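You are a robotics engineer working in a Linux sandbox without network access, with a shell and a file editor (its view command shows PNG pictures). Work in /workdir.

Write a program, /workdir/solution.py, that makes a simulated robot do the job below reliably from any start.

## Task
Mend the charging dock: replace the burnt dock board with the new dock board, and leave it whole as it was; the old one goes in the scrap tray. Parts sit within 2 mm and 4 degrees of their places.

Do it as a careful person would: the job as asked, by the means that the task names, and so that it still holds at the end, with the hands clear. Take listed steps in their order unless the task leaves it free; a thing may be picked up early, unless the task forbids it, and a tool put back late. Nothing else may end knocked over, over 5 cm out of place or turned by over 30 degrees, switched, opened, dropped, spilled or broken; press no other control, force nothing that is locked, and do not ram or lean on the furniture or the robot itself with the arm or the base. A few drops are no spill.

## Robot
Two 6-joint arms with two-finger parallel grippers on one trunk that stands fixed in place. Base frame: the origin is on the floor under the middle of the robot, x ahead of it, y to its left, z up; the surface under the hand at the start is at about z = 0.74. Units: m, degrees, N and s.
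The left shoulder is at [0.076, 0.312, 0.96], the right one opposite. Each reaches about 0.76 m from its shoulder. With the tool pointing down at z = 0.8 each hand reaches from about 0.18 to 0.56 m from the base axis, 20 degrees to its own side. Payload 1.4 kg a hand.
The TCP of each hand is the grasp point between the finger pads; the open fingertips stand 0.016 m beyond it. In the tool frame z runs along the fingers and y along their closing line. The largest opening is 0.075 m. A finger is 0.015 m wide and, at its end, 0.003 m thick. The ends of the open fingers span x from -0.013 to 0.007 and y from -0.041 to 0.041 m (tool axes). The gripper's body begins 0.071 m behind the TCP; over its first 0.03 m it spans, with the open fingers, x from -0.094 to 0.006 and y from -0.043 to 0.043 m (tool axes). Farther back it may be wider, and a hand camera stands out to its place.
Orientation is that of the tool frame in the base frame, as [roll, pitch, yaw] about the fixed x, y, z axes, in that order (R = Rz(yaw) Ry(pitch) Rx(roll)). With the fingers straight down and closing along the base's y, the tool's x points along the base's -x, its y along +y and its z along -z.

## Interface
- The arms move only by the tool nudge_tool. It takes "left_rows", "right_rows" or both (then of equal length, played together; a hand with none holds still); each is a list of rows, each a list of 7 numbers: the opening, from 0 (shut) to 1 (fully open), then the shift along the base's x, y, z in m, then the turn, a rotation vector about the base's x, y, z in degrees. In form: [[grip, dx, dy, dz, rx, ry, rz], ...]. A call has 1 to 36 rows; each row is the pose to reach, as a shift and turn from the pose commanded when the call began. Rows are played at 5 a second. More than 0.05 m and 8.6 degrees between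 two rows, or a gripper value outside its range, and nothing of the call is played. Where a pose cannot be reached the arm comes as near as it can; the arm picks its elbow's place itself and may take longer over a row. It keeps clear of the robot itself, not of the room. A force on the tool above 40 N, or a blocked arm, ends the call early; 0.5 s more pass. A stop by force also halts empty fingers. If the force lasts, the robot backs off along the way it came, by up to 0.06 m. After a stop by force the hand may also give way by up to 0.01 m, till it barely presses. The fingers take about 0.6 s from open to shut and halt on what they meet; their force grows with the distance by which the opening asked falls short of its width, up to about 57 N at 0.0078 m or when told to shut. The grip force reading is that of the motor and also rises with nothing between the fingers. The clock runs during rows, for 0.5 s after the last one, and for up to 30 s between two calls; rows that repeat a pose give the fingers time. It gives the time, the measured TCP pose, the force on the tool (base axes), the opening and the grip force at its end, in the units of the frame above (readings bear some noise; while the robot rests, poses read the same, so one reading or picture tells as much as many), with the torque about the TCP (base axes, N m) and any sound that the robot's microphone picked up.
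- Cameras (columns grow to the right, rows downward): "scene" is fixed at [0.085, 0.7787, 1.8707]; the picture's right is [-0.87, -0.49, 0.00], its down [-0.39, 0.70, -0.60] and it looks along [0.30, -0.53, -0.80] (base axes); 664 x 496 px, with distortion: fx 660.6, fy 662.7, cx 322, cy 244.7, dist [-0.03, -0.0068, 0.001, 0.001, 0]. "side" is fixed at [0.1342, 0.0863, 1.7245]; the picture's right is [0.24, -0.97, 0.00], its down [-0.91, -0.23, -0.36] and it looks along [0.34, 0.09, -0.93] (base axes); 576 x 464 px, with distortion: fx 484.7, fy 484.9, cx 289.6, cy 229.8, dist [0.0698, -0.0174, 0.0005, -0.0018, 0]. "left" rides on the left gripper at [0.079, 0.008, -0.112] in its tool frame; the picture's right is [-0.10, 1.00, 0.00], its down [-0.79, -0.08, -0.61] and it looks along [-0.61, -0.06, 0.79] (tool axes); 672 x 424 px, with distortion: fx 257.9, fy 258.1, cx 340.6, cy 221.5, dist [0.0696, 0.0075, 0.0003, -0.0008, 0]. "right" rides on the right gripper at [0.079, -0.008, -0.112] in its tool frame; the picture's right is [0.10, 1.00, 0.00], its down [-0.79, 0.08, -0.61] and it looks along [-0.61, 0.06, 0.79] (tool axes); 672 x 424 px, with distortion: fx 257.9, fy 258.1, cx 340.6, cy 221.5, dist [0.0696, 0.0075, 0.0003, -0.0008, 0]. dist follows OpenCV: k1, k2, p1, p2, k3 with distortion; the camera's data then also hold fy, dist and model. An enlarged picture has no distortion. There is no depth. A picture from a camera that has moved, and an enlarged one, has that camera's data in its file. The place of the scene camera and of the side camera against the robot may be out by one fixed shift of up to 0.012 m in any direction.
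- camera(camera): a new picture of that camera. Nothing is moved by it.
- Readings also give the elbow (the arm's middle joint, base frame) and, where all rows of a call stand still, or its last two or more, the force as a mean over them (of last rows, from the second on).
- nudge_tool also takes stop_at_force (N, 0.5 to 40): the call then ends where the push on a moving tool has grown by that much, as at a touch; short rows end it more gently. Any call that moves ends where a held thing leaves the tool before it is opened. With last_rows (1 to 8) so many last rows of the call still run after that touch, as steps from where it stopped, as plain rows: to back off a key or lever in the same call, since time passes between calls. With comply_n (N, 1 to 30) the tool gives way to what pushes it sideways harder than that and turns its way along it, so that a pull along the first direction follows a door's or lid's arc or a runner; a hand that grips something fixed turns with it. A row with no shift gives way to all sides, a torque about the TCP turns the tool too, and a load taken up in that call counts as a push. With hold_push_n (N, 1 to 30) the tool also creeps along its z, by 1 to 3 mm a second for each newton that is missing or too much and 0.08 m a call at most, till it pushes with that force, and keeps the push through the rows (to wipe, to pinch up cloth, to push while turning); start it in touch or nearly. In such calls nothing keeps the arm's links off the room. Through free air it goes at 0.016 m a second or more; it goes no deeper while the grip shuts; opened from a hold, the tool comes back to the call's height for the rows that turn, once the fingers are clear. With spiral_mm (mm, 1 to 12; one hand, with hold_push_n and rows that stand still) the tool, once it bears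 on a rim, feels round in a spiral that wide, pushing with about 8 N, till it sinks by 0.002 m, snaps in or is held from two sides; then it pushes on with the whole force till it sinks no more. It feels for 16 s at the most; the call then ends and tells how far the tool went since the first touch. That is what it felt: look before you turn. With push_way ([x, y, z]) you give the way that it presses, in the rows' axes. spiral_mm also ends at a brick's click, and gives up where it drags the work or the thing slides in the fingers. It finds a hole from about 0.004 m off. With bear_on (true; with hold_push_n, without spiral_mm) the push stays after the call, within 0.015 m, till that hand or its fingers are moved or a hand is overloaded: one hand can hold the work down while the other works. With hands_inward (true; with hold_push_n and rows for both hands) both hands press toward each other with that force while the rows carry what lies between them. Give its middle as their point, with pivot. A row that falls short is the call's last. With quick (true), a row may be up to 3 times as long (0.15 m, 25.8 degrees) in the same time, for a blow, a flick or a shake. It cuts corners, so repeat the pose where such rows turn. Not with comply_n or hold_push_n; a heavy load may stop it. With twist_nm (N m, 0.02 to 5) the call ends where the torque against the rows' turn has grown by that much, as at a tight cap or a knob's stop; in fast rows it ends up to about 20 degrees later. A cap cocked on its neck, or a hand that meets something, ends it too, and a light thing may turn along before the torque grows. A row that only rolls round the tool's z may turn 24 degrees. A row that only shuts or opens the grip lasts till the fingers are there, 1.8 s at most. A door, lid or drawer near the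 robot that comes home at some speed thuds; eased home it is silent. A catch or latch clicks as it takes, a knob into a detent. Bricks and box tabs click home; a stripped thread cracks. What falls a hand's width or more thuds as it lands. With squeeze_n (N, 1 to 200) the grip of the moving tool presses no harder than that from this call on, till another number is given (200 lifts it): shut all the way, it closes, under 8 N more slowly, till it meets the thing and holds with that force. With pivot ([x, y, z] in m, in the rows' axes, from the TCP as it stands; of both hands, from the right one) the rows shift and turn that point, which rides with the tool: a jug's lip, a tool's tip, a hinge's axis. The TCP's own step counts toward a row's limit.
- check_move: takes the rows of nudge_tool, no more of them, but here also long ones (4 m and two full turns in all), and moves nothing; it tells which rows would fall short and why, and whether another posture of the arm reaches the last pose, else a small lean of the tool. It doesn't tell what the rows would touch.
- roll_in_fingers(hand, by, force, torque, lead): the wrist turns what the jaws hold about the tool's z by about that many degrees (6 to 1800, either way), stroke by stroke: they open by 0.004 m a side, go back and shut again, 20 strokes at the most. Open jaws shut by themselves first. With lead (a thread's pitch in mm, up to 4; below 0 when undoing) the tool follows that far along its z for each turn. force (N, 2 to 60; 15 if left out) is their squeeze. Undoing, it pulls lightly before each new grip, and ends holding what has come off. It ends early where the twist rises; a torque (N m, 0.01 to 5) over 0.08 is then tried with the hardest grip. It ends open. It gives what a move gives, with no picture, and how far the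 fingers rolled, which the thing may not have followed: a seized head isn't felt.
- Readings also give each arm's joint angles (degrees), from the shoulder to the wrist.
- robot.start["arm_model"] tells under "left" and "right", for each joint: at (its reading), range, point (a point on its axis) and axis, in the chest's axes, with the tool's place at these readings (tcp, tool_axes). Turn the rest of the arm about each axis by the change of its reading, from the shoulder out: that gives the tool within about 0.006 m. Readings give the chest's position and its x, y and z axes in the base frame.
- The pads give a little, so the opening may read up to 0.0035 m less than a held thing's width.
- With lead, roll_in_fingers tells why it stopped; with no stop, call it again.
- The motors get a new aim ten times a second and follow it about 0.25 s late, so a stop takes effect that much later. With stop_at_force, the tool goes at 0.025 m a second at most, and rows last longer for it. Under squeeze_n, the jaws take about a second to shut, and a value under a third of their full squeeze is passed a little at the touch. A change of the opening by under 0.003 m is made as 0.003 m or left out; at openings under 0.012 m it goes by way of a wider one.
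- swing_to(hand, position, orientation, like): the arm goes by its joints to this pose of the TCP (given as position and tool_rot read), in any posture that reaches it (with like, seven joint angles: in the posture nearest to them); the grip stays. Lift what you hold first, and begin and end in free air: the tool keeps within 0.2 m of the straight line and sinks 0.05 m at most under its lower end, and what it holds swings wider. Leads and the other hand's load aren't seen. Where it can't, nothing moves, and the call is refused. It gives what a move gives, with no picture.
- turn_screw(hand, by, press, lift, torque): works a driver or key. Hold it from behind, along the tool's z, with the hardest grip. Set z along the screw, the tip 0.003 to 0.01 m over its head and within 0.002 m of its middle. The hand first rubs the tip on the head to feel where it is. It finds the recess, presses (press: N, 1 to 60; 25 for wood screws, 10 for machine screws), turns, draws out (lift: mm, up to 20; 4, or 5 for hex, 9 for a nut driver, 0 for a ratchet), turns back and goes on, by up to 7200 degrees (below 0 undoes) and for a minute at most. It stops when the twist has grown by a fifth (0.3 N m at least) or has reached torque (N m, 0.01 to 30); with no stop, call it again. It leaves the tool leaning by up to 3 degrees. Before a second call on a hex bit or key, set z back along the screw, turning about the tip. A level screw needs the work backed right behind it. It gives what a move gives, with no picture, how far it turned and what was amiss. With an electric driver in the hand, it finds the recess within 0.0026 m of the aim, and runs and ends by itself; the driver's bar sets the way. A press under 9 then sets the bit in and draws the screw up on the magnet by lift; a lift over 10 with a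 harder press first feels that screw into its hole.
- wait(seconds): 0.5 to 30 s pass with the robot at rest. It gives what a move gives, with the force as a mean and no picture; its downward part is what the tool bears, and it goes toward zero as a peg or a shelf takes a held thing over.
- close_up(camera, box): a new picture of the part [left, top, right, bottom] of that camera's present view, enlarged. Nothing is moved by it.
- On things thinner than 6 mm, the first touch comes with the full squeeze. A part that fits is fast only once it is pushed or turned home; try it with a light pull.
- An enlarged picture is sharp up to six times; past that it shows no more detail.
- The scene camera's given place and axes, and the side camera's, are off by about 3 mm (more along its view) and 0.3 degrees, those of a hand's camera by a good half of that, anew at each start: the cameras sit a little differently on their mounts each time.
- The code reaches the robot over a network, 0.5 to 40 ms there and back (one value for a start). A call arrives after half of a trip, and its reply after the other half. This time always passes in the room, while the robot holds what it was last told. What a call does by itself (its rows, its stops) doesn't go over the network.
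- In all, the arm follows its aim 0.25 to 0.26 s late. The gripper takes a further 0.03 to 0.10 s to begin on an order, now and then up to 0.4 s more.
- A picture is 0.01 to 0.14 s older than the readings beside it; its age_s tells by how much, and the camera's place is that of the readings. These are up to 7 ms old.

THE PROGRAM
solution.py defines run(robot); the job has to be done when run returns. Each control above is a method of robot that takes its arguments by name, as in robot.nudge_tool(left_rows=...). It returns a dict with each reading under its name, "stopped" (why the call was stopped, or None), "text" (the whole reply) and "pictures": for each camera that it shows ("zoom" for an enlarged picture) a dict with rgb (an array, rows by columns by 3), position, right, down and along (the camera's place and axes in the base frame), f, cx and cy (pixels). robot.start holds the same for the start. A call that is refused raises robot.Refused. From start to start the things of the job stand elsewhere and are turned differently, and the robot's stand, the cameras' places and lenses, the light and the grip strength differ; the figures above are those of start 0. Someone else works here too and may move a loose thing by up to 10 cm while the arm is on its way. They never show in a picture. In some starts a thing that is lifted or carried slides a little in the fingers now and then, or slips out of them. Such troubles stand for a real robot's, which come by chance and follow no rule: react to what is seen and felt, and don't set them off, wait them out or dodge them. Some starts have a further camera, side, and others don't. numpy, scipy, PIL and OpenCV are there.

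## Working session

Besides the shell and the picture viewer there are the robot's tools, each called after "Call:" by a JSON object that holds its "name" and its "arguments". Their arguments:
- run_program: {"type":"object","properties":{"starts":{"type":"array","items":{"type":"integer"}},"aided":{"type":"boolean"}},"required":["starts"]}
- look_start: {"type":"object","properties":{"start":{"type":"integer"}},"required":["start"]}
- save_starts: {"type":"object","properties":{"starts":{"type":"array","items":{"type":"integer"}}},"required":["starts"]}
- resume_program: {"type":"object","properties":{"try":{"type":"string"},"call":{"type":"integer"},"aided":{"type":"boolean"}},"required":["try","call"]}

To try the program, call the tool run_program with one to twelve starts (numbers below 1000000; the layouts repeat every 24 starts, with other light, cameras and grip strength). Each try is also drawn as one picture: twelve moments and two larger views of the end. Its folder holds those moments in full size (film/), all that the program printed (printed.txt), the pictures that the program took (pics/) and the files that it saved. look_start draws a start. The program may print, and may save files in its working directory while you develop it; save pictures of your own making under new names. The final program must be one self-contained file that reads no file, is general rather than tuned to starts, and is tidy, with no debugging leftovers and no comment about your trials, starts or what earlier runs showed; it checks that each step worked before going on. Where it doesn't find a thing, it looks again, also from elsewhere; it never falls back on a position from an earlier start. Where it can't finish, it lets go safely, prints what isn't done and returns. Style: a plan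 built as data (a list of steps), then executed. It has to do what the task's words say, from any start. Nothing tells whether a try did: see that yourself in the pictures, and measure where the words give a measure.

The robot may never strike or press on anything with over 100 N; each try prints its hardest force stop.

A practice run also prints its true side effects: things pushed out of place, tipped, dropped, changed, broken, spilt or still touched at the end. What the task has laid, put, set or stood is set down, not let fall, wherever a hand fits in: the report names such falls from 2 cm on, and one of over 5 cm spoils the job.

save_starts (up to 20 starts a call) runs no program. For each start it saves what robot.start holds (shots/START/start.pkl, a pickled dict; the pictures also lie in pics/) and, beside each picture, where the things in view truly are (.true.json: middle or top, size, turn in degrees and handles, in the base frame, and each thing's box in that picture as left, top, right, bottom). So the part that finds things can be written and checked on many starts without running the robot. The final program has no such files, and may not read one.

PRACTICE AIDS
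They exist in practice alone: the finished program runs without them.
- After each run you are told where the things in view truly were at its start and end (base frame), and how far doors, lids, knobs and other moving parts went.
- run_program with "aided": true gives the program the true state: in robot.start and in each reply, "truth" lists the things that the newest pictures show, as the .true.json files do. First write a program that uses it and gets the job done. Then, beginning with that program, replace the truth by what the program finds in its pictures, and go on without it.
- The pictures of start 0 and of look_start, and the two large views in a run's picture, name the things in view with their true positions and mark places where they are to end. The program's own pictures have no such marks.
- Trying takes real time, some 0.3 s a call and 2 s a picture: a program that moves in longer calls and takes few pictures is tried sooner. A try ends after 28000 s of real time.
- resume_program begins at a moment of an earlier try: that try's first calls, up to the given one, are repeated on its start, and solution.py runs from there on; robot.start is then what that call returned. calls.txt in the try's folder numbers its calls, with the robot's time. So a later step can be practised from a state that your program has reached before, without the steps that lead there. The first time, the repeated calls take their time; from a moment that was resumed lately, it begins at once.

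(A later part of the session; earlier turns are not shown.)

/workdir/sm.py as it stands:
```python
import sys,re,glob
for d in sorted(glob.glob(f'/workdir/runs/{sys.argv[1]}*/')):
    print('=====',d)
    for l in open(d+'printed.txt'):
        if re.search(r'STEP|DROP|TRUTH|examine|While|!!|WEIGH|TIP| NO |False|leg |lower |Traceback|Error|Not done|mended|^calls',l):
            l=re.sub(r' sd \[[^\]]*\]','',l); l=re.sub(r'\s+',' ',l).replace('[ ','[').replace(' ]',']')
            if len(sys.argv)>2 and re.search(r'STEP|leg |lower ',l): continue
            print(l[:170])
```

Call:
{"name": "run_program", "arguments": {"starts": [66,67,68,69,72,76], "aided": true}}

```text
start 66: the program ran to its end; ended at 502 s after 424 calls; force stops 0; side effects: none; picture: runs/033_start66/film.png
truly, at the start (base frame, m): dock base middle [0.478, 0.03, 0.75], turned -64.0 degrees; new dock board middle [0.632, 0.266, 0.754], turned 105.0 degrees; dock cover middle [0.478, 0.03, 0.781], turned -64.0 degrees; burnt dock board middle [0.478, 0.03, 0.759], turned -64.0 degrees; dock scrap top [0.575, -0.17, 0.744], turned -93.0 degrees; rubber stamp middle [0.375, 0.1, 0.779], turned -86.0 degrees; scrap tray middle [0.575, -0.17, 0.754], turned -93.0 degrees; board rest middle [0.555, 0.32, 0.747], turned -86.0 degrees
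truly, at the end (base frame, m): dock base middle [0.474, 0.019, 0.75], turned -65.0 degrees; new dock board middle [0.474, 0.02, 0.759], turned -65.0 degrees; steel weight middle [0.473, 0.02, 0.755], turned -65.0 degrees; dock cover middle [0.474, 0.019, 0.781], turned -65.0 degrees; burnt dock board middle [0.575, -0.171, 0.758], turned -93.0 degrees; dock scrap top [0.575, -0.17, 0.744], turned -93.0 degrees; rubber stamp middle [0.375, 0.1, 0.779], turned -86.0 degrees; board rest middle [0.555, 0.32, 0.747], turned -86.0 degrees; scrap tray middle [0.575, -0.17, 0.754], turned -93.0 degrees
t (0.075,) -> 75.0 0.1N
  travel c401 left (386,-65,122.1 y-134.2 t171.8) err [1.4 0.  1.1]
  see#170 c402 left base ok q0.66 s1.00 c0.86 inn [-0.2  1.1 -0.2  0.1  0.2  0.1] sd [10.8  7.4  4.6  1.2  1.7  1.4] (378,-71,-0.0 y-43.9 t0.0) err [5.5 1.6 0.1] 0.1 tt0 
  settle c404 left (385,-64,100.3 y-133.7 t err [ 0.6  1.  -0.8] 0.2 F[2.6, -2.4, 0.8]
  see#171 c405 left base ok q0.70 s1.00 c0.85 inn [ 1.4  1.2  1.  -0.1 -0.2  0.1] sd [2.9 2.  1.5 0.4 0.5 0.4] (378,-71,-0.0 y-43.9 t0.0) err [5.5 1.7 0.1] 0.1 tt0 
  settle c407 left (384,-65,81.1 y-133.8 t err [-0.4  0.   0.1] 0.1 F[-0.7, -1.1, 0.6]
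  see#172 c408 left base ok q0.71 s1.00 c0.85 inn [-0.8 -0.3 -0.4 -0.1  0.2  0. ] sd [2.2 1.6 1.2 0.3 0.4 0.4] (378,-71,-0.0 y-43.9 t0.0) err [5.5 1.7 0.1] 0.1 tt0 
  settle c409 left (385,-66,62.9 y-133.7 t err [ 0.4 -0.8 -0.1] 0.4 F[0.5, -0.2, 0.5]
  see#173 c410 left base ok q0.70 s0.97 c0.81 inn [ 0.1 -0.7 -0.4 -0.  -0.   0. ] sd [1.9 1.3 1.  0.3 0.4 0.3] (378,-71,-0.0 y-43.9 t0.0) err [5.4 1.7 0.1] 0.1 tt0 
  fingers c411 left (0.0, 200) -> 55.1 56.9N
  settle c412 left (385,-65,72.0 y-133.8 t err [ 0.6 -0.3 -1.2] 0.2 F[0.1, 0.2, -4.5]
  settle c413 left (385,-64,83.9 y-133.8 t err [ 0.2  0.1 -1.3] 0.1 F[-1.3, 1.0, -4.3]
  settle c414 left (385,-65,101.1 y-133.9 t err [-0.1 -0.4 -0.1] 0.2 F[-0.1, -0.8, -4.5]
  see#174 c415 left base ok q0.70 s0.94 c0.77 inn [-0.3  0.1 -0.   0.1  0.2  0. ] sd [1.9 1.8 1.8 2.2 2.2 2.2] (378,-72,37.9 y-44.0 t0.1) err [5.3 0.5 2. ] 0.0 tt0 
  leg base left tilt 8 w56 goal True (476,23,0.0 y-64.4 t0.0) t669
  travel c416 left (485,28,91.4 y-154.3 t171.7) err [0.5 0.  3.2]
  see#175 c417 left base ok q0.75 s0.94 c0.79 inn [-0.  0.  0.  0.  0. -0.] sd [2.  2.  2.  2.5 2.5 2.5] (477,23,28.1 y-64.4 t0.3) err [ 4.   3.4 -0.7] 0.6 tt1 
  settle c418 left (484,27,70.0 y-154.6 t err [-0.7 -0.6  0.8] 0.3 F[-3.0, 1.7, -4.1]
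  lower c419 base [ 1.1  1.4 -0.5  0.2 -0.2  0. ] F[0.4, -0.2, -1.2]
  bear c420 left 0 F[0.9, -1.0, 1.9] [485.9  27.5 802.3] w55.1
  fingers c421 left (0.075,) -> 75.0 0.1N
  settle c422 left (486,28,99.2 y-154.2 t err [ 1.   0.7 -1.1] 0.5 F[2.6, -1.6, -0.4]
  see#176 c423 left base ok q0.72 s1.00 c0.89 inn [-1.   1.2 -0.2 -0.   0.3  0. ] sd [2.9 2.6 2.  0.9 1.  1.6] (479,23,-0.0 y-64.4 t0.0) err [4.6 3.6 0.1] 0.6 tt0 
STEP take the hands clear c423 t686
  travel c424 left (250,329,231.4 y155.3 t179.8) err [-0.2 -1.2  1.4]
The dock is mended, and the burnt board lies in the scrap tray.
calls 424 pics 176 time 689 cpu 105

start 67: the program ran to its end; ended at 520 s after 417 calls; force stops 0; side effects: none; picture: runs/033_start67/film.png
truly, at the start (base frame, m): dock base middle [0.455, 0.043, 0.75], turned -80.0 degrees; new dock board middle [0.478, 0.274, 0.758], turned 68.0 degrees; dock cover middle [0.455, 0.043, 0.781], turned -80.0 degrees; burnt dock board middle [0.455, 0.043, 0.759], turned -80.0 degrees; dock scrap top [0.525, -0.27, 0.744], turned -93.0 degrees; rubber stamp middle [0.325, 0.0, 0.779], turned -86.0 degrees; board rest middle [0.44, 0.227, 0.747], turned -50.0 degrees; scrap tray middle [0.525, -0.27, 0.754], turned -93.0 degrees; leaflet middle [0.734, 0.035, 0.873], turned -89.0 degrees
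truly, at the end (base frame, m): dock base middle [0.459, 0.043, 0.75], turned -80.0 degrees; new dock board middle [0.458, 0.043, 0.759], turned -80.0 degrees; steel weight middle [0.458, 0.042, 0.755], turned -79.0 degrees; dock cover middle [0.459, 0.043, 0.781], turned -80.0 degrees; burnt dock board middle [0.526, -0.271, 0.758], turned -78.0 degrees; dock scrap top [0.525, -0.27, 0.744], turned -93.0 degrees; board rest middle [0.44, 0.227, 0.747], turned -50.0 degrees; scrap tray middle [0.525, -0.27, 0.754], turned -93.0 degrees; rubber stamp middle [0.325, 0.0, 0.779], turned -86.0 degrees
075,) -> 75.1 0.0N
  travel c394 left (462,76,122.5 y-119.5 t172.0) err [ 0.5 -0.2  1.5]
  see#144 c395 left base ok q0.69 s1.00 c0.83 inn [ 2.   0.6  1.4 -0.1 -0.3  0.3] sd [3.5 2.4 1.5 0.5 0.6 0.5] (457,69,-0.0 y-29.7 t0.0) err [-1.7  5.8  0.1] 0.3 tt0 
  settle c397 left (460,77,100.6 y-119.7 t err [-1.4  0.  -0.4] 0.2 F[-3.2, 1.8, -0.8]
  see#145 c398 left base ok q0.72 s1.00 c0.82 inn [-1.5 -0.2 -2.2 -0.1  0.4 -0.2] sd [2.4 1.6 1.2 0.3 0.4 0.4] (457,69,-0.0 y-29.7 t0.0) err [-1.6  5.8  0.1] 0.3 tt0 
  settle c400 left (461,77,79.9 y-119.8 t err [-0.7  0.7 -1.1] 0.2 F[-0.7, 0.1, -0.1]
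  see#146 c401 left base ok q0.73 s1.00 c0.83 inn [-0.9  0.8 -0.1  0.1  0.1 -0. ] sd [2.4 1.7 1.2 0.4 0.5 0.4] (457,69,-0.0 y-29.7 t0.0) err [-1.6  5.8  0.1] 0.3 tt0 
  settle c402 left (462,76,63.5 y-119.8 t err [ 0.5 -0.2  0.5] 0.1 F[2.0, -1.3, -0.7]
  see#147 c403 left base ok q0.71 s0.97 c0.78 inn [ 0.3  0.5 -0.1 -0.  -0.1  0.1] sd [1.7 1.2 0.9 0.3 0.3 0.3] (457,69,-0.0 y-29.7 t0.0) err [-1.6  5.8  0.1] 0.3 tt0 
  fingers c404 left (0.0, 200) -> 55.1 54.6N
  settle c405 left (463,76,73.4 y-119.7 t err [1.8 0.2 0.7] 0.3 F[1.1, -0.2, -2.9]
  settle c406 left (462,76,85.8 y-119.9 t err [0.3 0.1 1. ] 0.1 F[-2.0, 0.4, -4.1]
  settle c407 left (461,76,99.4 y-119.9 t err [-0.   0.4 -1.3] 0.1 F[-0.8, 0.5, -3.1]
  see#148 c408 left base ok q0.69 s0.94 c0.76 inn [ 0.1 -0.6  0.1 -0.1 -0.   0. ] sd [1.8 1.7 1.8 2.2 2.2 2.2] (457,69,36.8 y-29.8 t0.2) err [-1.9  4.7  1.9] 0.2 tt0 
  leg base left tilt 8 w56 goal True (456,48,0.0 y-79.3 t0.0) t714
  travel c409 left (466,49,90.7 y-169.3 t171.7) err [ 2.1 -0.5  3.1]
  see#149 c410 left base ok q0.77 s0.94 c0.82 inn [ 0.  -0.1  0.  -0.   0.   0. ] sd [2.  2.  2.  2.5 2.5 2.5] (458,47,28.1 y-79.1 t0.3) err [-2.1  4.2  1.3] -0.1 tt0 
  settle c411 left (464,50,68.3 y-169.4 t err [-0.4  0.2 -0.2] 0.2 F[-2.6, 2.0, -3.2]
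  lower c412 base [ 1.4  1.3  1.4  0.3 -0.2 -0. ] F[1.2, -0.4, 0.1]
  bear c413 left 0 F[0.0, 0.6, 0.3] [464.7  48.8 803.4] w55.1
  fingers c414 left (0.075,) -> 75.1 0.1N
  settle c415 left (463,50,100.3 y-170.0 t err [-1.1  0.6 -0.3] 0.6 F[0.3, 0.2, -0.6]
  see#150 c416 left base ok q0.77 s1.00 c0.91 inn [-0.3  0.5  0.6 -0.3  0.   0.1] sd [2.5 2.6 1.9 1.  0.9 1.6] (457,48,0.0 y-79.5 t0.0) err [-1.6  4.7  0.2] 0.5 tt0 
STEP take the hands clear c416 t729
  travel c417 left (251,330,231.8 y155.2 t179.8) err [ 1.3 -0.3  1.8]
The dock is mended, and the burnt board lies in the scrap tray.
calls 417 pics 150 time 732 cpu 132

start 68: the program ran to its end; ended at 467 s after 378 calls; force stops 0; side effects: none; picture: runs/033_start68/film.png
truly, at the start (base frame, m): dock base middle [0.443, 0.237, 0.75], turned -114.0 degrees; new dock board middle [0.496, 0.068, 0.754], turned -20.0 degrees; dock cover middle [0.443, 0.237, 0.781], turned -114.0 degrees; burnt dock board middle [0.443, 0.237, 0.759], turned -114.0 degrees; dock scrap top [0.525, -0.12, 0.744], turned -93.0 degrees; rubber stamp middle [0.325, 0.15, 0.779], turned -86.0 degrees; scrap tray middle [0.525, -0.12, 0.754], turned -93.0 degrees; board rest middle [0.505, 0.37, 0.747], turned -86.0 degrees
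truly, at the end (base frame, m): dock base middle [0.446, 0.235, 0.75], turned -114.0 degrees; new dock board middle [0.446, 0.235, 0.759], turned -114.0 degrees; steel weight middle [0.446, 0.235, 0.755], turned -114.0 degrees; dock cover middle [0.446, 0.235, 0.781], turned -114.0 degrees; burnt dock board middle [0.525, -0.117, 0.758], turned 102.0 degrees; dock scrap top [0.525, -0.12, 0.744], turned -93.0 degrees; rubber stamp middle [0.325, 0.15, 0.779], turned -86.0 degrees; board rest middle [0.505, 0.37, 0.747], turned -86.0 degrees; scrap tray middle [0.525, -0.12, 0.754], turned -93.0 degrees
-> 75.0 0.0N
  travel c357 left (461,204,121.3 y-105.2 t179.7) err [1.  0.6 1.1]
  see#130 c358 left base ok q0.65 s1.00 c0.84 inn [ 0.3  1.1  0.1 -0.2 -0.1  0.1] sd [2.3 1.5 1.  0.3 0.4 0.4] (458,194,-0.0 y-15.2 t0.0) err [ 0.7 -0.1  0.1] -0.2 tt0 
  settle c359 left (460,204,101.5 y-105.2 t err [0.  0.4 1.3] 0.1 F[-1.2, 0.1, -0.3]
  see#131 c360 left base ok q0.67 s1.00 c0.82 inn [-0.2  0.3 -0.7 -0.1  0.1  0. ] sd [2.1 1.4 1.  0.3 0.4 0.3] (458,194,-0.0 y-15.2 t0.0) err [0.7 0.  0.1] -0.2 tt0 
  settle c361 left (460,203,80.2 y-105.3 t err [-0.5 -1.   0. ] 0.1 F[0.8, -0.3, -0.2]
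  see#132 c362 left base ok q0.68 s0.98 c0.80 inn [-0.3 -1.2 -0.2 -0.1  0.  -0.1] sd [2.1 1.4 1.  0.3 0.4 0.3] (458,194,-0.0 y-15.2 t0.0) err [0.7 0.  0.1] -0.2 tt0 
  settle c363 left (460,204,62.3 y-105.2 t err [0.1 0.4 0.1] 0.2 F[-1.3, 0.9, 0.2]
  see#133 c364 left base ok q0.69 s0.96 c0.77 inn [ 0.3  0.6  0.1  0.  -0.1  0.1] sd [1.8 1.2 0.9 0.3 0.4 0.3] (458,194,-0.0 y-15.2 t0.0) err [0.7 0.  0.1] -0.2 tt0 
  fingers c365 left (0.0, 200) -> 55.2 59.3N
  settle c366 left (461,204,71.9 y-105.3 t err [ 0.1 -0.3  0.3] 0.2 F[-1.9, -0.1, -3.4]
  settle c367 left (461,204,83.2 y-105.3 t err [ 0.4 -0.2 -0.4] 0.0 F[-0.8, 0.6, -4.9]
  settle c368 left (459,204,99.3 y-105.4 t err [-1.8 -0.2 -0.3] 0.2 F[0.0, 0.0, -4.7]
  see#134 c369 left base ok q0.64 s0.93 c0.78 inn [-0.   0.2  0.2 -0.1  0.   0. ] sd [1.8 1.8 1.8 2.2 2.2 2.2] (456,194,37.9 y-15.3 t0.2) err [ 0.7 -0.9  2. ] -0.3 tt0 
  leg base left tilt 0 w56 goal True (445,235,0.0 y-114.5 t0.0) t616
  travel c370 left (456,231,87.3 y155.4 t179.5) err [1.5 0.5 0.8]
  see#135 c371 left base ok q0.73 s0.94 c0.86 inn [-0.  -0.   0.1  0.1  0.   0. ] sd [2.  2.  2.  2.5 2.5 2.5] (447,235,25.8 y-114.4 t0.5) err [-0.1 -0.2  2. ] -0.4 tt1 
  settle c372 left (455,231,68.1 y155.5 t err [0.8 0.9 0.7] 0.4 F[-1.0, -0.1, -3.2]
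  lower c373 base [-0.5  1.   1.2  0.3  0.1  0.1] F[0.1, 0.2, -0.2]
  bear c374 left 0 F[-0.1, 0.3, 0.1] [455.1 230.2 802.2] w55.2
  fingers c375 left (0.075,) -> 75.0 0.0N
  settle c376 left (454,230,99.4 y155.3 t err [-1.2 -0.3 -0.5] 0.7 F[-0.3, 0.3, -0.8]
  see#136 c377 left base ok q0.74 s1.00 c0.95 inn [-0.4  0.1  0.9 -0.4  0.3  0. ] sd [2.1 2.9 1.8 1.1 0.9 1.6] (447,233,0.0 y-114.6 t0.0) err [ 1.  -1.8  0.2] -0.6 tt0 
STEP take the hands clear c377 t635
  travel c378 left (252,329,230.3 y155.0 t179.9) err [ 1.6 -0.7  0.3]
The dock is mended, and the burnt board lies in the scrap tray.
calls 378 pics 136 time 637 cpu 98

start 69: the program ran to its end; ended at 507 s after 411 calls; force stops 0; side effects: none; picture: runs/033_start69/film.png
truly, at the start (base frame, m): dock base middle [0.493, -0.085, 0.75], turned -74.0 degrees; new dock board middle [0.488, 0.132, 0.754], turned 85.0 degrees; dock cover middle [0.493, -0.085, 0.781], turned -74.0 degrees; burnt dock board middle [0.493, -0.085, 0.759], turned -74.0 degrees; dock scrap top [0.575, -0.32, 0.744], turned -93.0 degrees; rubber stamp middle [0.375, -0.05, 0.779], turned -86.0 degrees; board rest middle [0.555, 0.17, 0.747], turned -86.0 degrees; scrap tray middle [0.575, -0.32, 0.754], turned -93.0 degrees
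truly, at the end (base frame, m): dock base middle [0.495, -0.087, 0.75], turned -78.0 degrees; new dock board middle [0.495, -0.088, 0.759], turned -78.0 degrees; steel weight middle [0.495, -0.088, 0.755], turned -78.0 degrees; dock cover middle [0.495, -0.087, 0.781], turned -78.0 degrees; burnt dock board middle [0.575, -0.322, 0.758], turned -93.0 degrees; dock scrap top [0.575, -0.32, 0.744], turned -93.0 degrees; rubber stamp middle [0.375, -0.05, 0.779], turned -86.0 degrees; scrap tray middle [0.575, -0.32, 0.754], turned -93.0 degrees; board rest middle [0.555, 0.17, 0.747], turned -86.0 degrees
6,120.9 y123.3 t171.9) err [-0.   0.8 -0.2]
  see#122 c390 right base ok q0.71 s1.00 c0.94 inn [-0.7  0.9 -0.2  0.1  0.1 -0. ] sd [3.3 2.4 1.5 0.5 0.6 0.5] (487,-139,-0.0 y-146.8 t0.0) err [-1.7  3.7  0.1] 1.2 tt0 
  settle c392 right (491,-147,101.8 y123.1 t err [-0.7 -0.5  0.8] 0.2 F[-1.5, -0.9, 0.0]
  see#123 c393 right base ok q0.72 s1.00 c0.94 inn [ 0.5  1.3 -0.2 -0.1 -0.  -0.2] sd [2.2 1.6 1.1 0.3 0.4 0.4] (487,-139,-0.0 y-146.8 t0.0) err [-1.7  3.6  0.1] 1.2 tt0 
  settle c394 right (493,-146,80.4 y123.2 t err [ 0.3  1.  -0.6] 0.1 F[1.0, 0.3, 0.3]
  see#124 c395 right base ok q0.71 s1.00 c0.94 inn [-0.1  0.2 -0.1 -0.1  0.  -0. ] sd [1.9 1.4 1.  0.3 0.4 0.3] (487,-139,-0.0 y-146.8 t0.0) err [-1.7  3.6  0.1] 1.2 tt0 
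  settle c396 right (493,-147,63.2 y123.2 t err [ 0.8 -0.2  0.1] 0.3 F[-0.1, 0.1, 0.8]
  see#125 c397 right base ok q0.70 s0.97 c0.88 inn [ 0.4  0.4 -0.  -0.1 -0.1 -0.1] sd [1.8 1.4 1.  0.3 0.4 0.3] (487,-139,-0.0 y-146.8 t0.0) err [-1.7  3.6  0.1] 1.2 tt0 
  fingers c398 right (0.0, 200) -> 55.0 54.7N
  settle c399 right (492,-147,71.3 y123.3 t err [-0.5 -0.5 -1.7] 0.2 F[-1.4, 0.9, -3.6]
  settle c400 right (494,-147,84.9 y123.4 t err [ 1.8  0.1 -0. ] 0.4 F[0.0, 0.0, -3.8]
  settle c401 right (493,-145,102.2 y123.2 t err [0.5 1.3 1.2] 0.2 F[2.1, 0.5, -3.4]
  see#126 c402 right base ok q0.68 s0.94 c0.77 inn [-0.2 -0.1  0.1 -0.1 -0.1  0. ] sd [1.8 1.8 1.8 2.2 2.2 2.2] (488,-138,39.4 y-146.8 t0.3) err [-2.1  5.3  1.5] 1.2 tt0 
  leg base right tilt 8 w56 goal True (492,-82,0.0 y-76.7 t0.0) t638
  travel c403 right (501,-80,88.5 y-166.9 t172.3) err [0.4 0.  0.6]
  see#127 c404 right base ok q0.67 s0.94 c0.79 inn [-0.  -0.   0.1 -0.1  0.   0. ] sd [2.  2.  2.  2.5 2.5 2.5] (493,-82,25.7 y-77.0 t0.2) err [-2.4  5.8  1.8] 1.0 tt0 
  settle c405 right (501,-80,69.5 y-166.5 t err [-0.1  0.5  0.6] 0.4 F[0.9, 0.6, -3.9]
  lower c406 base [-0.3 -0.   1.   0.2  0.1  0. ] F[-2.7, -1.7, -2.1]
  bear c407 right 0 F[0.3, 0.7, 1.5] [500.6 -80.1 803.7] w55.0
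  fingers c408 right (0.075,) -> 75.0 0.0N
  settle c409 right (499,-80,98.9 y-166.5 t err [-1.2 -0.  -2.7] 0.6 F[-2.0, -1.7, 0.0]
  see#128 c410 right base ok q0.72 s1.00 c0.90 inn [ 0.1  0.5  0.4 -0.1  0.1  0. ] sd [2.2 2.9 1.9 1.1 0.9 1.6] (493,-83,0.0 y-76.6 t0.0) err [-2.3  4.3  0.2] 1.4 tt0 
STEP take the hands clear c410 t657
  travel c411 right (249,-326,229.4 y-154.9 t179.7) err [-0.6  4.2 -0.6]
The dock is mended, and the burnt board lies in the scrap tray.
calls 411 pics 128 time 660 cpu 99

start 72: the program ran to its end; ended at 502 s after 400 calls; force stops 0; side effects: none; picture: runs/033_start72/film.png
truly, at the start (base frame, m): dock base middle [0.545, 0.067, 0.75], turned -50.0 degrees; new dock board middle [0.423, 0.079, 0.754], turned 150.0 degrees; dock cover middle [0.545, 0.067, 0.781], turned -50.0 degrees; burnt dock board middle [0.545, 0.067, 0.759], turned -50.0 degrees; dock scrap top [0.525, -0.17, 0.744], turned -93.0 degrees; rubber stamp middle [0.325, 0.1, 0.779], turned -86.0 degrees; board rest middle [0.505, 0.32, 0.747], turned -86.0 degrees; scrap tray middle [0.525, -0.17, 0.754], turned -93.0 degrees
truly, at the end (base frame, m): dock base middle [0.547, 0.067, 0.75], turned -51.0 degrees; new dock board middle [0.546, 0.067, 0.759], turned -51.0 degrees; dock cover middle [0.547, 0.067, 0.781], turned -51.0 degrees; burnt dock board middle [0.528, -0.172, 0.758], turned 27.0 degrees; dock scrap top [0.525, -0.17, 0.744], turned -93.0 degrees; rubber stamp middle [0.325, 0.1, 0.779], turned -86.0 degrees; board rest middle [0.505, 0.32, 0.747], turned -86.0 degrees; scrap tray middle [0.525, -0.17, 0.754], turned -93.0 degrees
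075,) -> 75.0 0.2N
  travel c377 left (463,198,120.8 y75.3 t167.7) err [ 0.8  1.7 -0. ]
  see#131 c378 left base ok q0.77 s0.96 c0.93 inn [ 1.   1.4  1.2  0.4 -0.1 -0.1] sd [9.6 6.4 3.9 1.2 1.6 1.2] (461,190,-0.0 y-14.8 t0.0) err [-4.1  0.7  0.1] -0.8 tt0 
  settle c379 left (463,195,101.1 y75.0 t err [ 0.3 -0.6  0.3] 0.3 F[0.9, 0.5, 1.4]
  see#132 c380 left base ok q0.76 s0.96 c0.92 inn [ 0.2  0.  -1.  -0.   0.   0.1] sd [1.9 1.3 1.1 0.3 0.4 0.4] (461,190,-0.0 y-14.8 t0.0) err [-4.2  0.7  0.1] -0.8 tt0 
  settle c382 left (463,196,80.8 y75.1 t err [ 1.  -0.2 -0. ] 0.1 F[0.0, 0.0, 0.0]
  see#133 c383 left base ok q0.72 s0.90 c0.88 inn [-0.2  0.8  0.2  0.1  0.   0.2] sd [2.  1.4 1.1 0.3 0.4 0.3] (461,190,-0.0 y-14.7 t0.0) err [-4.2  0.7  0.1] -0.7 tt0 
  settle c384 left (463,196,62.1 y75.3 t err [ 0.1  0.6 -0.7] 0.1 F[0.0, 0.3, 1.0]
  see#134 c385 left base ok q0.74 s0.89 c0.83 inn [-0.4  0.8  0.1  0.1  0.1  0.1] sd [1.7 1.2 0.9 0.3 0.4 0.3] (461,190,-0.0 y-14.7 t0.0) err [-4.2  0.7  0.1] -0.7 tt0 
  fingers c386 left (0.0, 200) -> 55.0 57.3N
  settle c387 left (462,196,73.1 y75.3 t err [-0.4  0.6  1.5] 0.3 F[0.0, 0.1, -3.0]
  settle c388 left (463,195,83.7 y75.3 t err [ 1.  -0.8  0. ] 0.2 F[1.5, -0.2, -4.3]
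  settle c389 left (463,196,99.5 y75.4 t err [ 0.2  0.6 -0.1] 0.3 F[0.7, -0.7, -4.0]
  see#135 c390 left base ok q0.72 s0.84 c0.82 inn [ 0.3 -0.9  0.3 -0.2 -0.3 -0. ] sd [1.9 1.8 1.8 2.2 2.2 2.2] (461,190,38.1 y-14.5 t0.2) err [-4.1  0.6  1.3] -0.5 tt0 
  leg base left tilt -12 w56 goal True (542,66,0.0 y-51.1 t0.0) t651
  travel c391 left (546,70,88.2 y39.0 t167.7) err [-1.4 -0.4  1.9]
  see#136 c392 left base ok q0.71 s0.84 c0.82 inn [ 0.  -0.1  0.1 -0.2  0.  -0. ] sd [2.  2.  2.  2.5 2.5 2.5] (541,65,26.9 y-51.0 t0.6) err [-3.9 -2.4  2.1] -1.0 tt0 
  settle c394 left (550,69,69.4 y38.9 t err [ 2.8 -1.3  2.1] 0.3 F[2.9, -1.5, -3.2]
  lower c395 base [ 1.7  0.3  1.7  0.3 -0.5 -0.1] F[0.9, -1.9, 3.1]
  bear c396 left 0 F[-0.5, 1.8, -0.2] [547.9  70.2 802.6] w55.0
  fingers c397 left (0.075,) -> 75.0 0.1N
  settle c398 left (546,71,98.0 y37.7 t err [-1.5  0.6 -2.7] 0.6 F[3.0, -2.2, -0.2]
  see#137 c399 left base ok q0.77 s0.95 c0.92 inn [ 1.   0.1  0.6 -0.4 -0.1 -0.1] sd [2.7 2.2 2.1 0.9 1.1 1.6] (543,67,0.0 y-51.9 t0.0) err [-3.8  0.2  0.2] -0.9 tt0 
STEP take the hands clear c399 t670
  travel c400 left (250,330,229.8 y155.0 t179.8) err [ 0.  -0.3 -0.2]
The dock is mended, and the burnt board lies in the scrap tray.
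calls 400 pics 137 time 674 cpu 95

start 76: the program ran to its end; ended at 438 s after 347 calls; force stops 0; side effects: none; picture: runs/033_start76/film.png
truly, at the start (base frame, m): dock base middle [0.427, 0.087, 0.75], turned -102.0 degrees; new dock board middle [0.549, 0.156, 0.754], turned -76.0 degrees; dock cover middle [0.427, 0.087, 0.781], turned -102.0 degrees; burnt dock board middle [0.427, 0.087, 0.759], turned -102.0 degrees; dock scrap top [0.525, -0.12, 0.744], turned -93.0 degrees; rubber stamp middle [0.325, 0.15, 0.779], turned -86.0 degrees; scrap tray middle [0.525, -0.12, 0.754], turned -93.0 degrees; board rest middle [0.505, 0.37, 0.747], turned -86.0 degrees
truly, at the end (base frame, m): dock base middle [0.423, 0.077, 0.75], turned -102.0 degrees; new dock board middle [0.423, 0.077, 0.759], turned -102.0 degrees; steel weight middle [0.423, 0.077, 0.755], turned -102.0 degrees; dock cover middle [0.423, 0.077, 0.781], turned -102.0 degrees; burnt dock board middle [0.526, -0.122, 0.758], turned -78.0 degrees; dock scrap top [0.525, -0.12, 0.744], turned -93.0 degrees; rubber stamp middle [0.325, 0.15, 0.779], turned -86.0 degrees; board rest middle [0.505, 0.37, 0.747], turned -86.0 degrees; scrap tray middle [0.525, -0.12, 0.754], turned -93.0 degrees
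  fingers c325 left (0.075,) -> 74.9 0.1N
  travel c326 left (385,27,120.4 y-119.6 t179.8) err [0.8 0.  0.2]
  see#106 c327 left base ok q0.66 s1.00 c0.90 inn [0.2 2.1 0.3 0.  0.2 0.2] sd [2.4 1.6 1.1 0.3 0.4 0.4] (379,18,-0.0 y-29.7 t0.0) err [-1.7  4.8  0.1] 0.3 tt0 
  settle c328 left (384,27,101.2 y-119.5 t err [-0.3 -0.2  1. ] 0.2 F[0.4, 0.6, -0.1]
  see#107 c329 left base ok q0.66 s1.00 c0.89 inn [ 0.2  0.  -0.8 -0.1  0.1  0.1] sd [2.  1.4 1.  0.3 0.4 0.3] (379,18,-0.0 y-29.7 t0.0) err [-1.6  4.9  0.1] 0.3 tt0 
  settle c330 left (383,27,80.9 y-119.7 t err [-1.2 -0.2  0.7] 0.1 F[-0.9, 1.0, 0.6]
  see#108 c331 left base ok q0.67 s0.98 c0.87 inn [-0.4 -0.9 -0.6 -0.   0.  -0.1] sd [2.  1.3 1.  0.3 0.4 0.3] (379,18,-0.0 y-29.7 t0.0) err [-1.8  4.9  0.1] 0.3 tt0 
  settle c332 left (383,27,62.0 y-119.5 t err [-1.1  0.4 -0.2] 0.2 F[-0.5, 0.0, 1.0]
  see#109 c333 left base ok q0.69 s0.96 c0.84 inn [-0.1 -0.4  0.3  0.  -0.  -0. ] sd [1.9 1.2 1.  0.3 0.4 0.3] (379,18,-0.0 y-29.7 t0.0) err [-1.7  4.9  0.1] 0.3 tt0 
  fingers c334 left (0.0, 200) -> 55.1 51.3N
  settle c335 left (385,28,71.1 y-119.4 t err [ 0.1 -0.4 -0.3] 0.2 F[-1.3, 1.0, -3.6]
  settle c336 left (387,28,84.4 y-119.3 t err [1.4 0.1 1. ] 0.1 F[0.0, 0.6, -4.1]
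  settle c337 left (385,27,99.0 y-119.7 t err [ 0.3 -0.7 -0.3] 0.5 F[-0.4, 0.9, -4.6]
  see#110 c338 left base ok q0.63 s0.94 c0.82 inn [ 0.2  0.4  0.3 -0.  -0.1  0.2] sd [1.9 1.8 1.8 2.2 2.2 2.2] (380,18,37.9 y-29.8 t0.4) err [-0.9  3.7  2. ] 0.2 tt0 
  leg base left tilt 0 w56 goal True (420,83,0.0 y-101.0 t0.0) t572
  travel c339 left (431,82,87.2 y169.3 t179.5) err [0.6 0.8 1.1]
  see#111 c340 left base ok q0.72 s0.94 c0.87 inn [-0. -0.  0.  0.  0.  0.] sd [2.  2.  2.  2.5 2.5 2.5] (421,84,26.0 y-100.8 t0.7) err [-2.2  7.9  1.2] 0.2 tt1 
  settle c341 left (431,82,67.5 y169.0 t err [0.4 0.7 0.5] 0.3 F[0.0, 0.0, -2.9]
  lower c342 base [ 0.5  0.4  0.9  0.1 -0.  -0.3] F[-0.2, 0.1, -0.7]
  bear c343 left 0 F[-1.6, 0.7, 1.2] [431.   80.4 801.2] w55.1
  fingers c344 left (0.075,) -> 74.9 0.1N
  settle c345 left (429,81,98.0 y168.8 t err [-2.  -0.  -1.9] 1.0 F[0.5, -0.1, -1.3]
  see#112 c346 left base ok q0.72 s1.00 c0.95 inn [-0.2 -0.1  0.9 -0.3  0.2 -0. ] sd [2.2 2.8 1.8 1.1 0.9 1.6] (421,81,0.0 y-101.3 t0.0) err [-1.7  4.5  0.2] 0.7 tt0 
STEP take the hands clear c346 t591
  travel c347 left (252,330,227.4 y155.0 t179.6) err [ 2.   0.4 -2.6]
The dock is mended, and the burnt board lies in the scrap tray.
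calls 347 pics 112 time 594 cpu 95
```

```bash
cd /workdir && python3 sm.py 033 x | grep -vE "examine #([0-9]|1[0-9]) |pop|snap" | cut -c1-170; for d in runs/033*; do echo $d $(grep -c "leg " $d/printed.txt); done
```

```text
===== /workdir/runs/033_start66/
 find leaflet False in ['scene'] bar 0.9 t3 
 find tray False in ['scene'] bar 0.9 t3 
 find leaflet False in ['scene'] bar 0.9 t38 
 find tray False in ['scene'] bar 0.9 t38 
 find leaflet False in ['left', 'right', 'scene'] bar 0.9 t43 
 find tray False in ['left', 'right', 'scene'] bar 0.9 t44 
 examine #22 scene leaflet n1 at (836,82,0.1 y-81.4 t0.1) t49 
 examine #23 scene leaflet n1 at (681,232,0.0 y-44.3 t0.0) t50 
 find leaflet False in ['scene', 'left', 'right'] bar 0.85 t50 
 examine #24 right tray n1 at (556,-175,0.0 y-36.5 t0.0) t52 
 find tray False in ['scene', 'left', 'right'] bar 0.85 t52 
 examine #28 scene leaflet n1 at (839,95,0.0 y-78.4 t0.0) t59 
 examine #29 scene leaflet n1 at (688,260,-0.0 y-35.3 t0.0) t60 
 find leaflet False in ['scene', 'left', 'right'] bar 0.8 t60 
 examine #30 right tray n2 at (563,-180,-0.0 y-97.5 t0.1) t65 merit 1.24 q0.89 s0.77 c0.68 (570,-175,-8.7 y-92.5 t2.4) 
 examine #34 right leaflet n1 at (862,51,-0.0 y-112.8 t0.0) t72 
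 examine #35 left leaflet n1 at (856,-69,-0.0 y-57.1 t0.1) t74 
 examine #36 left leaflet n1 at (1028,-223,0.0 y-50.5 t0.0) t76 
 examine #37 right leaflet n1 at (711,234,-0.0 y-74.0 t0.0) t77 
 find leaflet False in ['scene', 'left', 'right'] bar 0.7 t77 
 examine #41 scene leaflet n1 at (807,84,-0.1 y-86.0 t0.1) t85 
 examine #42 scene leaflet n1 at (969,10,0.0 y-104.8 t0.0) t86 
 find leaflet False in ['scene', 'left', 'right'] bar 0 t86 
 examine #44 scene leaflet n1 at (807,86,-0.1 y-84.7 t0.0) t90 
 examine #45 scene leaflet n1 at (963,13,0.0 y-104.5 t0.0) t91 
 find leaflet False in ['scene'] bar 0.9 t91 
 examine #46 left base n2 at (481,23,-0.0 y-64.3 t0.1) t95 merit 1.25 q0.78 s0.97 c0.93 (481,27,3.1 y-65.1 t1.4) 
 examine #47 left new board n8 at (636,259,-7.8 y105.1 t0.2) t104 merit 1.14 q0.71 s1.00 c0.86 (630,264,-2.8 y105.1 t0.7) 
 examine #49 scene leaflet n1 at (810,84,-0.0 y-85.4 t0.0) t111 
 examine #50 scene leaflet n1 at (960,15,-0.0 y-105.0 t0.0) t112 
 find leaflet False in ['scene'] bar 0.9 t112 
 examine #52 scene leaflet n1 at (790,104,0.0 y-78.8 t0.1) t128 
 examine #53 scene leaflet n1 at (965,13,-0.0 y-105.6 t0.0) t129 
 find leaflet False in ['scene'] bar 0.9 t129 
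 examine #62 scene leaflet n1 at (808,84,0.0 y-85.6 t0.1) t176 
 examine #63 scene leaflet n1 at (972,8,-0.0 y-105.5 t0.0) t177 
 examine #64 scene leaflet n1 at (673,-357,-0.0 y-52.8 t0.0) t178 
 find leaflet False in ['scene'] bar 0.9 t178 
 examine #77 scene leaflet n1 at (805,87,0.0 y-84.7 t0.0) t278 
 examine #78 scene leaflet n1 at (973,9,-0.0 y-104.6 t0.0) t279 
 find leaflet False in ['scene'] bar 0.9 t279 
 examine #83 scene leaflet n1 at (806,87,-0.0 y-84.9 t0.0) t297 
 examine #84 scene leaflet n1 at (965,13,-0.0 y-105.3 t0.0) t298 
 find leaflet False in ['scene'] bar 0.9 t298 
 examine #93 scene leaflet n1 at (838,83,-0.0 y-81.3 t0.0) t337 
 examine #94 scene leaflet n1 at (675,233,0.0 y-43.2 t0.0) t338 
 find leaflet False in ['scene'] bar 0.9 t338 
 examine #96 scene leaflet n1 at (837,87,-0.0 y-79.7 t0.0) t341 
 examine #97 scene leaflet n1 at (677,237,0.0 y-44.6 t0.0) t343 
 find leaflet False in ['scene'] bar 0.9 t343 
 examine #106 scene leaflet n1 at (838,85,-0.0 y-81.5 t0.0) t380 
 examine #107 scene leaflet n1 at (681,232,0.0 y-44.8 t0.0) t382 
 find leaflet False in ['scene'] bar 0.9 t382 
 examine #116 scene leaflet n1 at (966,13,-0.0 y-103.8 t0.0) t430 
 examine #117 scene leaflet n1 at (723,148,-0.1 y-80.2 t0.0) t431 
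 find leaflet False in ['scene'] bar 0.9 t431 
 examine #130 scene leaflet n1 at (798,88,0.0 y-83.0 t0.0) t487 
 examine #131 scene leaflet n1 at (972,8,-0.0 y-105.5 t0.0) t488 
 find leaflet False in ['scene'] bar 0.9 t488 
 examine #145 scene leaflet n1 at (824,143,-0.1 y-73.6 t0.0) t550 
 examine #146 scene leaflet n1 at (996,12,-0.0 y-98.5 t0.0) t551 
 find leaflet False in ['scene'] bar 0.9 t551 
 examine #160 scene leaflet n1 at (818,144,-0.0 y-72.7 t0.0) t606 
 examine #161 scene leaflet n1 at (998,10,0.0 y-98.7 t0.0) t607 
 find leaflet False in ['scene'] bar 0.9 t607 
 examine #168 scene leaflet n1 at (829,143,-0.0 y-74.0 t0.0) t641 
 examine #169 scene leaflet n1 at (993,12,0.0 y-99.0 t0.0) t642 
 find leaflet False in ['scene'] bar 0.9 t642 
The dock is mended, and the burnt board lies in the scrap tray. 
calls 424 pics 176 time 689 cpu 105 
===== /workdir/runs/033_start67/
 find tray False in ['scene'] bar 0.9 t3 
 find tray False in ['scene'] bar 0.9 t35 
 examine #46 scene leaflet n1 at (844,92,-0.0 y-57.2 t0.0) t258 merit 0.38 q0.10 s0.69 c0.56 (844,92,0.5 y-58.1 t0.1) 
 examine #47 scene tray n2 at (571,-274,-0.0 y-0.1 t0.1) t260 
 find tray False in ['scene'] bar 0.9 t260 
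 examine #48 scene cover n2 at (821,-239,31.3 y129.4 t106.0) t263 
 examine #49 scene cover n2 at (346,475,54.9 y-38.2 t120.0) t265 
 examine #50 scene cover n1 at (789,-173,55.0 y44.6 t120.0) t266 
 examine #51 scene cover n27 at (453,63,10.2 y-31.4 t0.0) t283 merit 0.44 q0.66 s0.28 c0.40 (462,77,9.6 y-38.1 t20.7) 
 find cover False in ['scene'] bar 0.9 t283 
 see#66 c182 right tray NO q0.45 s0.67 c0.47 inn [-26.3 15.4 0.2 0. 1.2 -2.9] (560,-316,0.0 y-1.6 t0.1) err [35.1 -46.4 0.] 91.4 tt0 
While trying to put the burnt board in the scrap tray: the tray is not seen where it should be 
 find tray False in ['scene'] bar 0.9 t371 
 examine #68 scene weight n2 at (349,178,-0.0 y85.9 t0.0) t373 merit 1.00 q0.73 s0.74 c0.54 (351,177,-4.7 y-87.8 t0.5) 
 examine #69 scene weight n2 at (687,54,0.0 y89.8 t0.1) t375 
 examine #70 scene weight n26 at (683,103,0.0 y84.7 t0.1) t387 
 examine #71 left weight n8 at (353,175,-7.4 y-87.8 t0.5) t400 merit 1.17 q0.75 s0.86 c0.85 (321,171,-2.9 y-89.8 t0.8) 
 find tray False in ['left', 'right', 'scene'] bar 0.9 t406 
 find tray False in ['scene', 'left', 'right'] bar 0.85 t410 
 examine #80 left tray n2 at (515,-268,-0.1 y86.6 t0.0) t417 merit 1.19 q0.77 s0.98 c0.88 (520,-280,-8.7 y85.4 t0.7) 
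 examine #104 scene base n2 at (486,72,-0.0 y-29.0 t0.0) t526 merit 0.94 q0.56 s0.94 c0.76 (485,73,-2.5 y-29.0 t0.4) 
 examine #105 scene base n2 at (713,15,0.0 y178.4 t0.0) t528 
 examine #106 scene base n2 at (202,228,-0.0 y-136.8 t0.0) t530 
 see#108 c284 left weight NO q0.03 s1.00 c0.06 inn [-0.1 1.1 0.2 0.2 0. -0.1] (327,169,0.5 y-89.6 t0.9) err [42.3 -88.6 0.5] -0.6 tt0 
While trying to seat the weight: the weight is not seen where it should be 
 examine #110 scene weight n2 at (309,265,-0.0 y91.8 t0.0) t546 merit 1.15 q0.78 s1.00 c0.74 (308,265,-4.2 y-88.3 t0.6) 
 examine #111 left weight n8 at (310,262,-7.9 y-88.3 t0.5) t550 merit 1.16 q0.72 s0.89 c0.89 (284,260,-1.4 y-90.6 t1.5) 
The dock is mended, and the burnt board lies in the scrap tray. 
calls 417 pics 150 time 732 cpu 132 
===== /workdir/runs/033_start68/
 find tray False in ['scene'] bar 0.9 t5 
 find tray False in ['scene'] bar 0.9 t41 
 examine #20 scene tray n1 at (530,-125,0.0 y-142.6 t0.0) t46 
 find tray False in ['left', 'right', 'scene'] bar 0.9 t46 
 examine #24 scene tray n1 at (513,-77,-0.0 y89.7 t0.1) t50 
 examine #25 right tray n1 at (532,-149,0.0 y73.4 t0.1) t51 
 examine #26 scene tray n1 at (529,-123,-0.0 y-141.4 t0.0) t53 
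 find tray False in ['scene', 'left', 'right'] bar 0.85 t53 
 examine #30 right tray n2 at (527,-117,0.0 y94.5 t0.1) t59 merit 1.29 q0.86 s0.83 c0.85 (531,-113,-2.1 y87.5 t0.9) 
 examine #32 left base n2 at (433,241,-0.0 y-114.5 t0.1) t66 merit 1.23 q0.78 s0.98 c0.89 (446,236,-0.4 y-117.4 t1.0) 
 examine #33 left new board n8 at (484,74,-9.5 y-20.2 t0.2) t79 merit 1.07 q0.66 s1.00 c0.81 (494,63,1.3 y-23.1 t0.5) 
 examine #123 scene leaflet n1 at (810,90,0.0 y-68.9 t0.1) t562 merit 0.41 q0.10 s0.94 c0.64 (823,90,-2.2 y-65.0 t0.2) 
The dock is mended, and the burnt board lies in the scrap tray. 
calls 378 pics 136 time 637 cpu 98 
===== /workdir/runs/033_start69/
 see#110 c343 right base NO q0.38 s0.07 c0.40 inn [0.1 1.1 0. 0.4 -0.1 0.1] (487,-138,-0.0 y-146.5 t0.0) err [-2.2 4.6 0.1] 0.5 tt0 
 see#111 c348 right base NO q0.40 s0.19 c0.41 inn [0.7 3.4 -0.9 1.1 -0.2 -0.3] (487,-138,-0.0 y-146.5 t0.0) err [-2.2 4.6 0.1] 0.5 tt0 
 see#112 c353 right base NO q0.37 s0.09 c0.40 inn [0.7 2.7 -1.5 0.9 -0.2 0.1] (487,-138,-0.0 y-146.5 t0.0) err [-2.2 4.6 0.1] 0.5 tt0 
 see#113 c356 right base NO q0.38 s0.07 c0.40 inn [-0. 2.7 -0.4 0.5 0.1 -0.3] (487,-138,-0.0 y-146.5 t0.0) err [-2.2 3.6 0.1] 0.5 tt0 
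 see#114 c360 right base NO q0.22 s0.19 c0.43 inn [3.1 0.8 -2.9 0.1 -0.6 -0.3] (487,-138,-0.0 y-146.5 t0.0) err [-2.2 3.6 0.1] 0.5 tt0 
The dock is mended, and the burnt board lies in the scrap tray. 
calls 411 pics 128 time 660 cpu 99 
===== /workdir/runs/033_start72/
 find tray False in ['scene'] bar 0.9 t4 
 find rest False in ['scene'] bar 0.9 t6 
 find tray False in ['scene'] bar 0.9 t35 
 find rest False in ['scene'] bar 0.9 t36 
 find rest False in ['left', 'right', 'scene'] bar 0.9 t40 
 find rest False in ['scene', 'left', 'right'] bar 0.85 t43 
 examine #22 left rest n1 at (500,314,0.0 y-83.5 t0.1) t50 merit 1.26 q0.78 s1.00 c0.95 (501,315,-5.2 y-84.5 t1.4) 
 examine #24 left base n2 at (542,66,0.0 y-50.4 t0.0) t55 merit 1.15 q0.70 s1.00 c0.91 (542,64,5.9 y-49.7 t1.0) 
 examine #25 left new board n8 at (420,77,-8.0 y150.4 t0.2) t66 merit 0.93 q0.57 s1.00 c0.72 (421,79,0.0 y150.5 t0.3) 
 examine #48 scene leaflet n1 at (788,66,0.0 y-98.5 t0.0) t243 
 examine #49 scene leaflet n1 at (978,-115,-0.0 y-122.3 t0.0) t244 
 find leaflet False in ['scene'] bar 0.9 t244 
 examine #106 scene leaflet n1 at (788,69,-0.0 y-98.5 t0.1) t531 
 examine #107 scene leaflet n1 at (1008,-130,0.0 y-116.2 t0.0) t532 
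 find leaflet False in ['scene'] bar 0.9 t532 
 see#118 c337 left base NO q0.41 s0.08 c0.37 inn [-0.1 -0.2 -0.4 0.1 -0.1 -0.1] (461,190,-0.0 y-14.6 t0.0) err [-4.4 0.9 0.1] -0.6 tt0 
 examine #121 scene leaflet n1 at (825,72,0.0 y-77.5 t0.0) t587 
 examine #122 scene leaflet n1 at (1007,-132,-0.0 y-116.5 t0.0) t588 
 find leaflet False in ['scene'] bar 0.9 t588 
 examine #129 scene leaflet n1 at (833,73,-0.0 y-72.7 t0.0) t626 
 examine #130 scene leaflet n1 at (1004,-129,-0.0 y-118.4 t0.0) t627 
 find leaflet False in ['scene'] bar 0.9 t627 
The dock is mended, and the burnt board lies in the scrap tray. 
calls 400 pics 137 time 674 cpu 95 
===== /workdir/runs/033_start76/
 see#91 c274 left base NO q0.36 s0.18 c0.41 inn [-0. -0. -0.5 0.3 0.1 0.1] (379,17,-0.0 y-29.8 t0.0) err [-1.3 3.5 0.1] 0.2 tt0 
 see#92 c277 left base NO q0.28 s0.26 c0.40 inn [0.2 -0.6 0. -0.2 -0.1 0.2] (379,17,-0.0 y-29.8 t0.0) err [-1.3 3.5 0.1] 0.2 tt0 
 see#96 c290 left base NO q0.34 s0.18 c0.41 inn [-0. 0.5 -0.6 0.2 -0. 0.1] (379,18,-0.0 y-29.7 t0.0) err [-1.4 4.2 0.1] 0.3 tt0 
 see#97 c293 left base NO q0.32 s0.17 c0.40 inn [1.8 -1.1 1.8 -0.5 -0.3 0.1] (379,18,-0.0 y-29.7 t0.0) err [-1.4 4.2 0.1] 0.3 tt0 
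 see#98 c297 left base NO q0.34 s0.18 c0.41 inn [-1.5 -0.7 -0.2 -0.1 0.2 0.2] (379,18,-0.0 y-29.7 t0.0) err [-1.4 4.2 0.1] 0.3 tt0 
The dock is mended, and the burnt board lies in the scrap tray. 
calls 347 pics 112 time 594 cpu 95 
runs/033_start66 18
runs/033_start67 18
runs/033_start68 18
runs/033_start69 20
runs/033_start72 18
runs/033_start76 16
```

```bash
cd /workdir && cat build.sh && wc -l src/* && ls | head -80 && diff -r src /tmp/src_032 && echo same
```

```text
#!/bin/bash
cd /workdir; cat src/p[0-9]*.py > solution.py; [ -n "$1" ] && cat devhooks.py >> solution.py
[ "$1" = drop ] && cat inject.py >> solution.py; [ -n "$2" ] && echo "$2" >> solution.py; python3 -c "import solution" && wc -l solution.py
   111 src/p0_math.py
   339 src/p1_shapes.py
    94 src/p2_arm.py
   239 src/p3_vision.py
   151 src/p4_world.py
   352 src/p5_plan.py
   353 src/p6_rig.py
   450 src/p7_job.py
  2089 total
arm.py
b1.py
b2.py
b3.py
b4.py
b5.py
ba.py
baseviews.pkl
boardviews.pkl
build.sh
crop.py
dev.py
devhooks.py
dockviews.pkl
ed.py
exp1.py
exp2.py
exp3.py
exp4.py
exp5.py
exp6.py
exp7.py
exp8.py
exp9.py
exp_lib.py
exp_lib2.py
exp_lib3.py
hand0.py
inject.py
kin.py
lg.py
models0.py
mont.py
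noside.py
pics
play.pkl
refit.py
resume.py
runs
shape0.py
shots
sm.py
solution.py
src
start0
t1.py
t10.py
t11.py
t12.py
t13.py
t14.py
t15.py
t16.py
t17.py
t18.py
t19.py
t2.py
t20.py
t21.py
t22.py
t23.py
t24.py
t25.py
t26.py
t27.py
t28.py
t29.py
t3.py
t30.py
t4.py
t5.py
t6.py
t7.py
t8.py
t9.py
tab.py
twohand.pkl
v
weightviews.pkl
same
```

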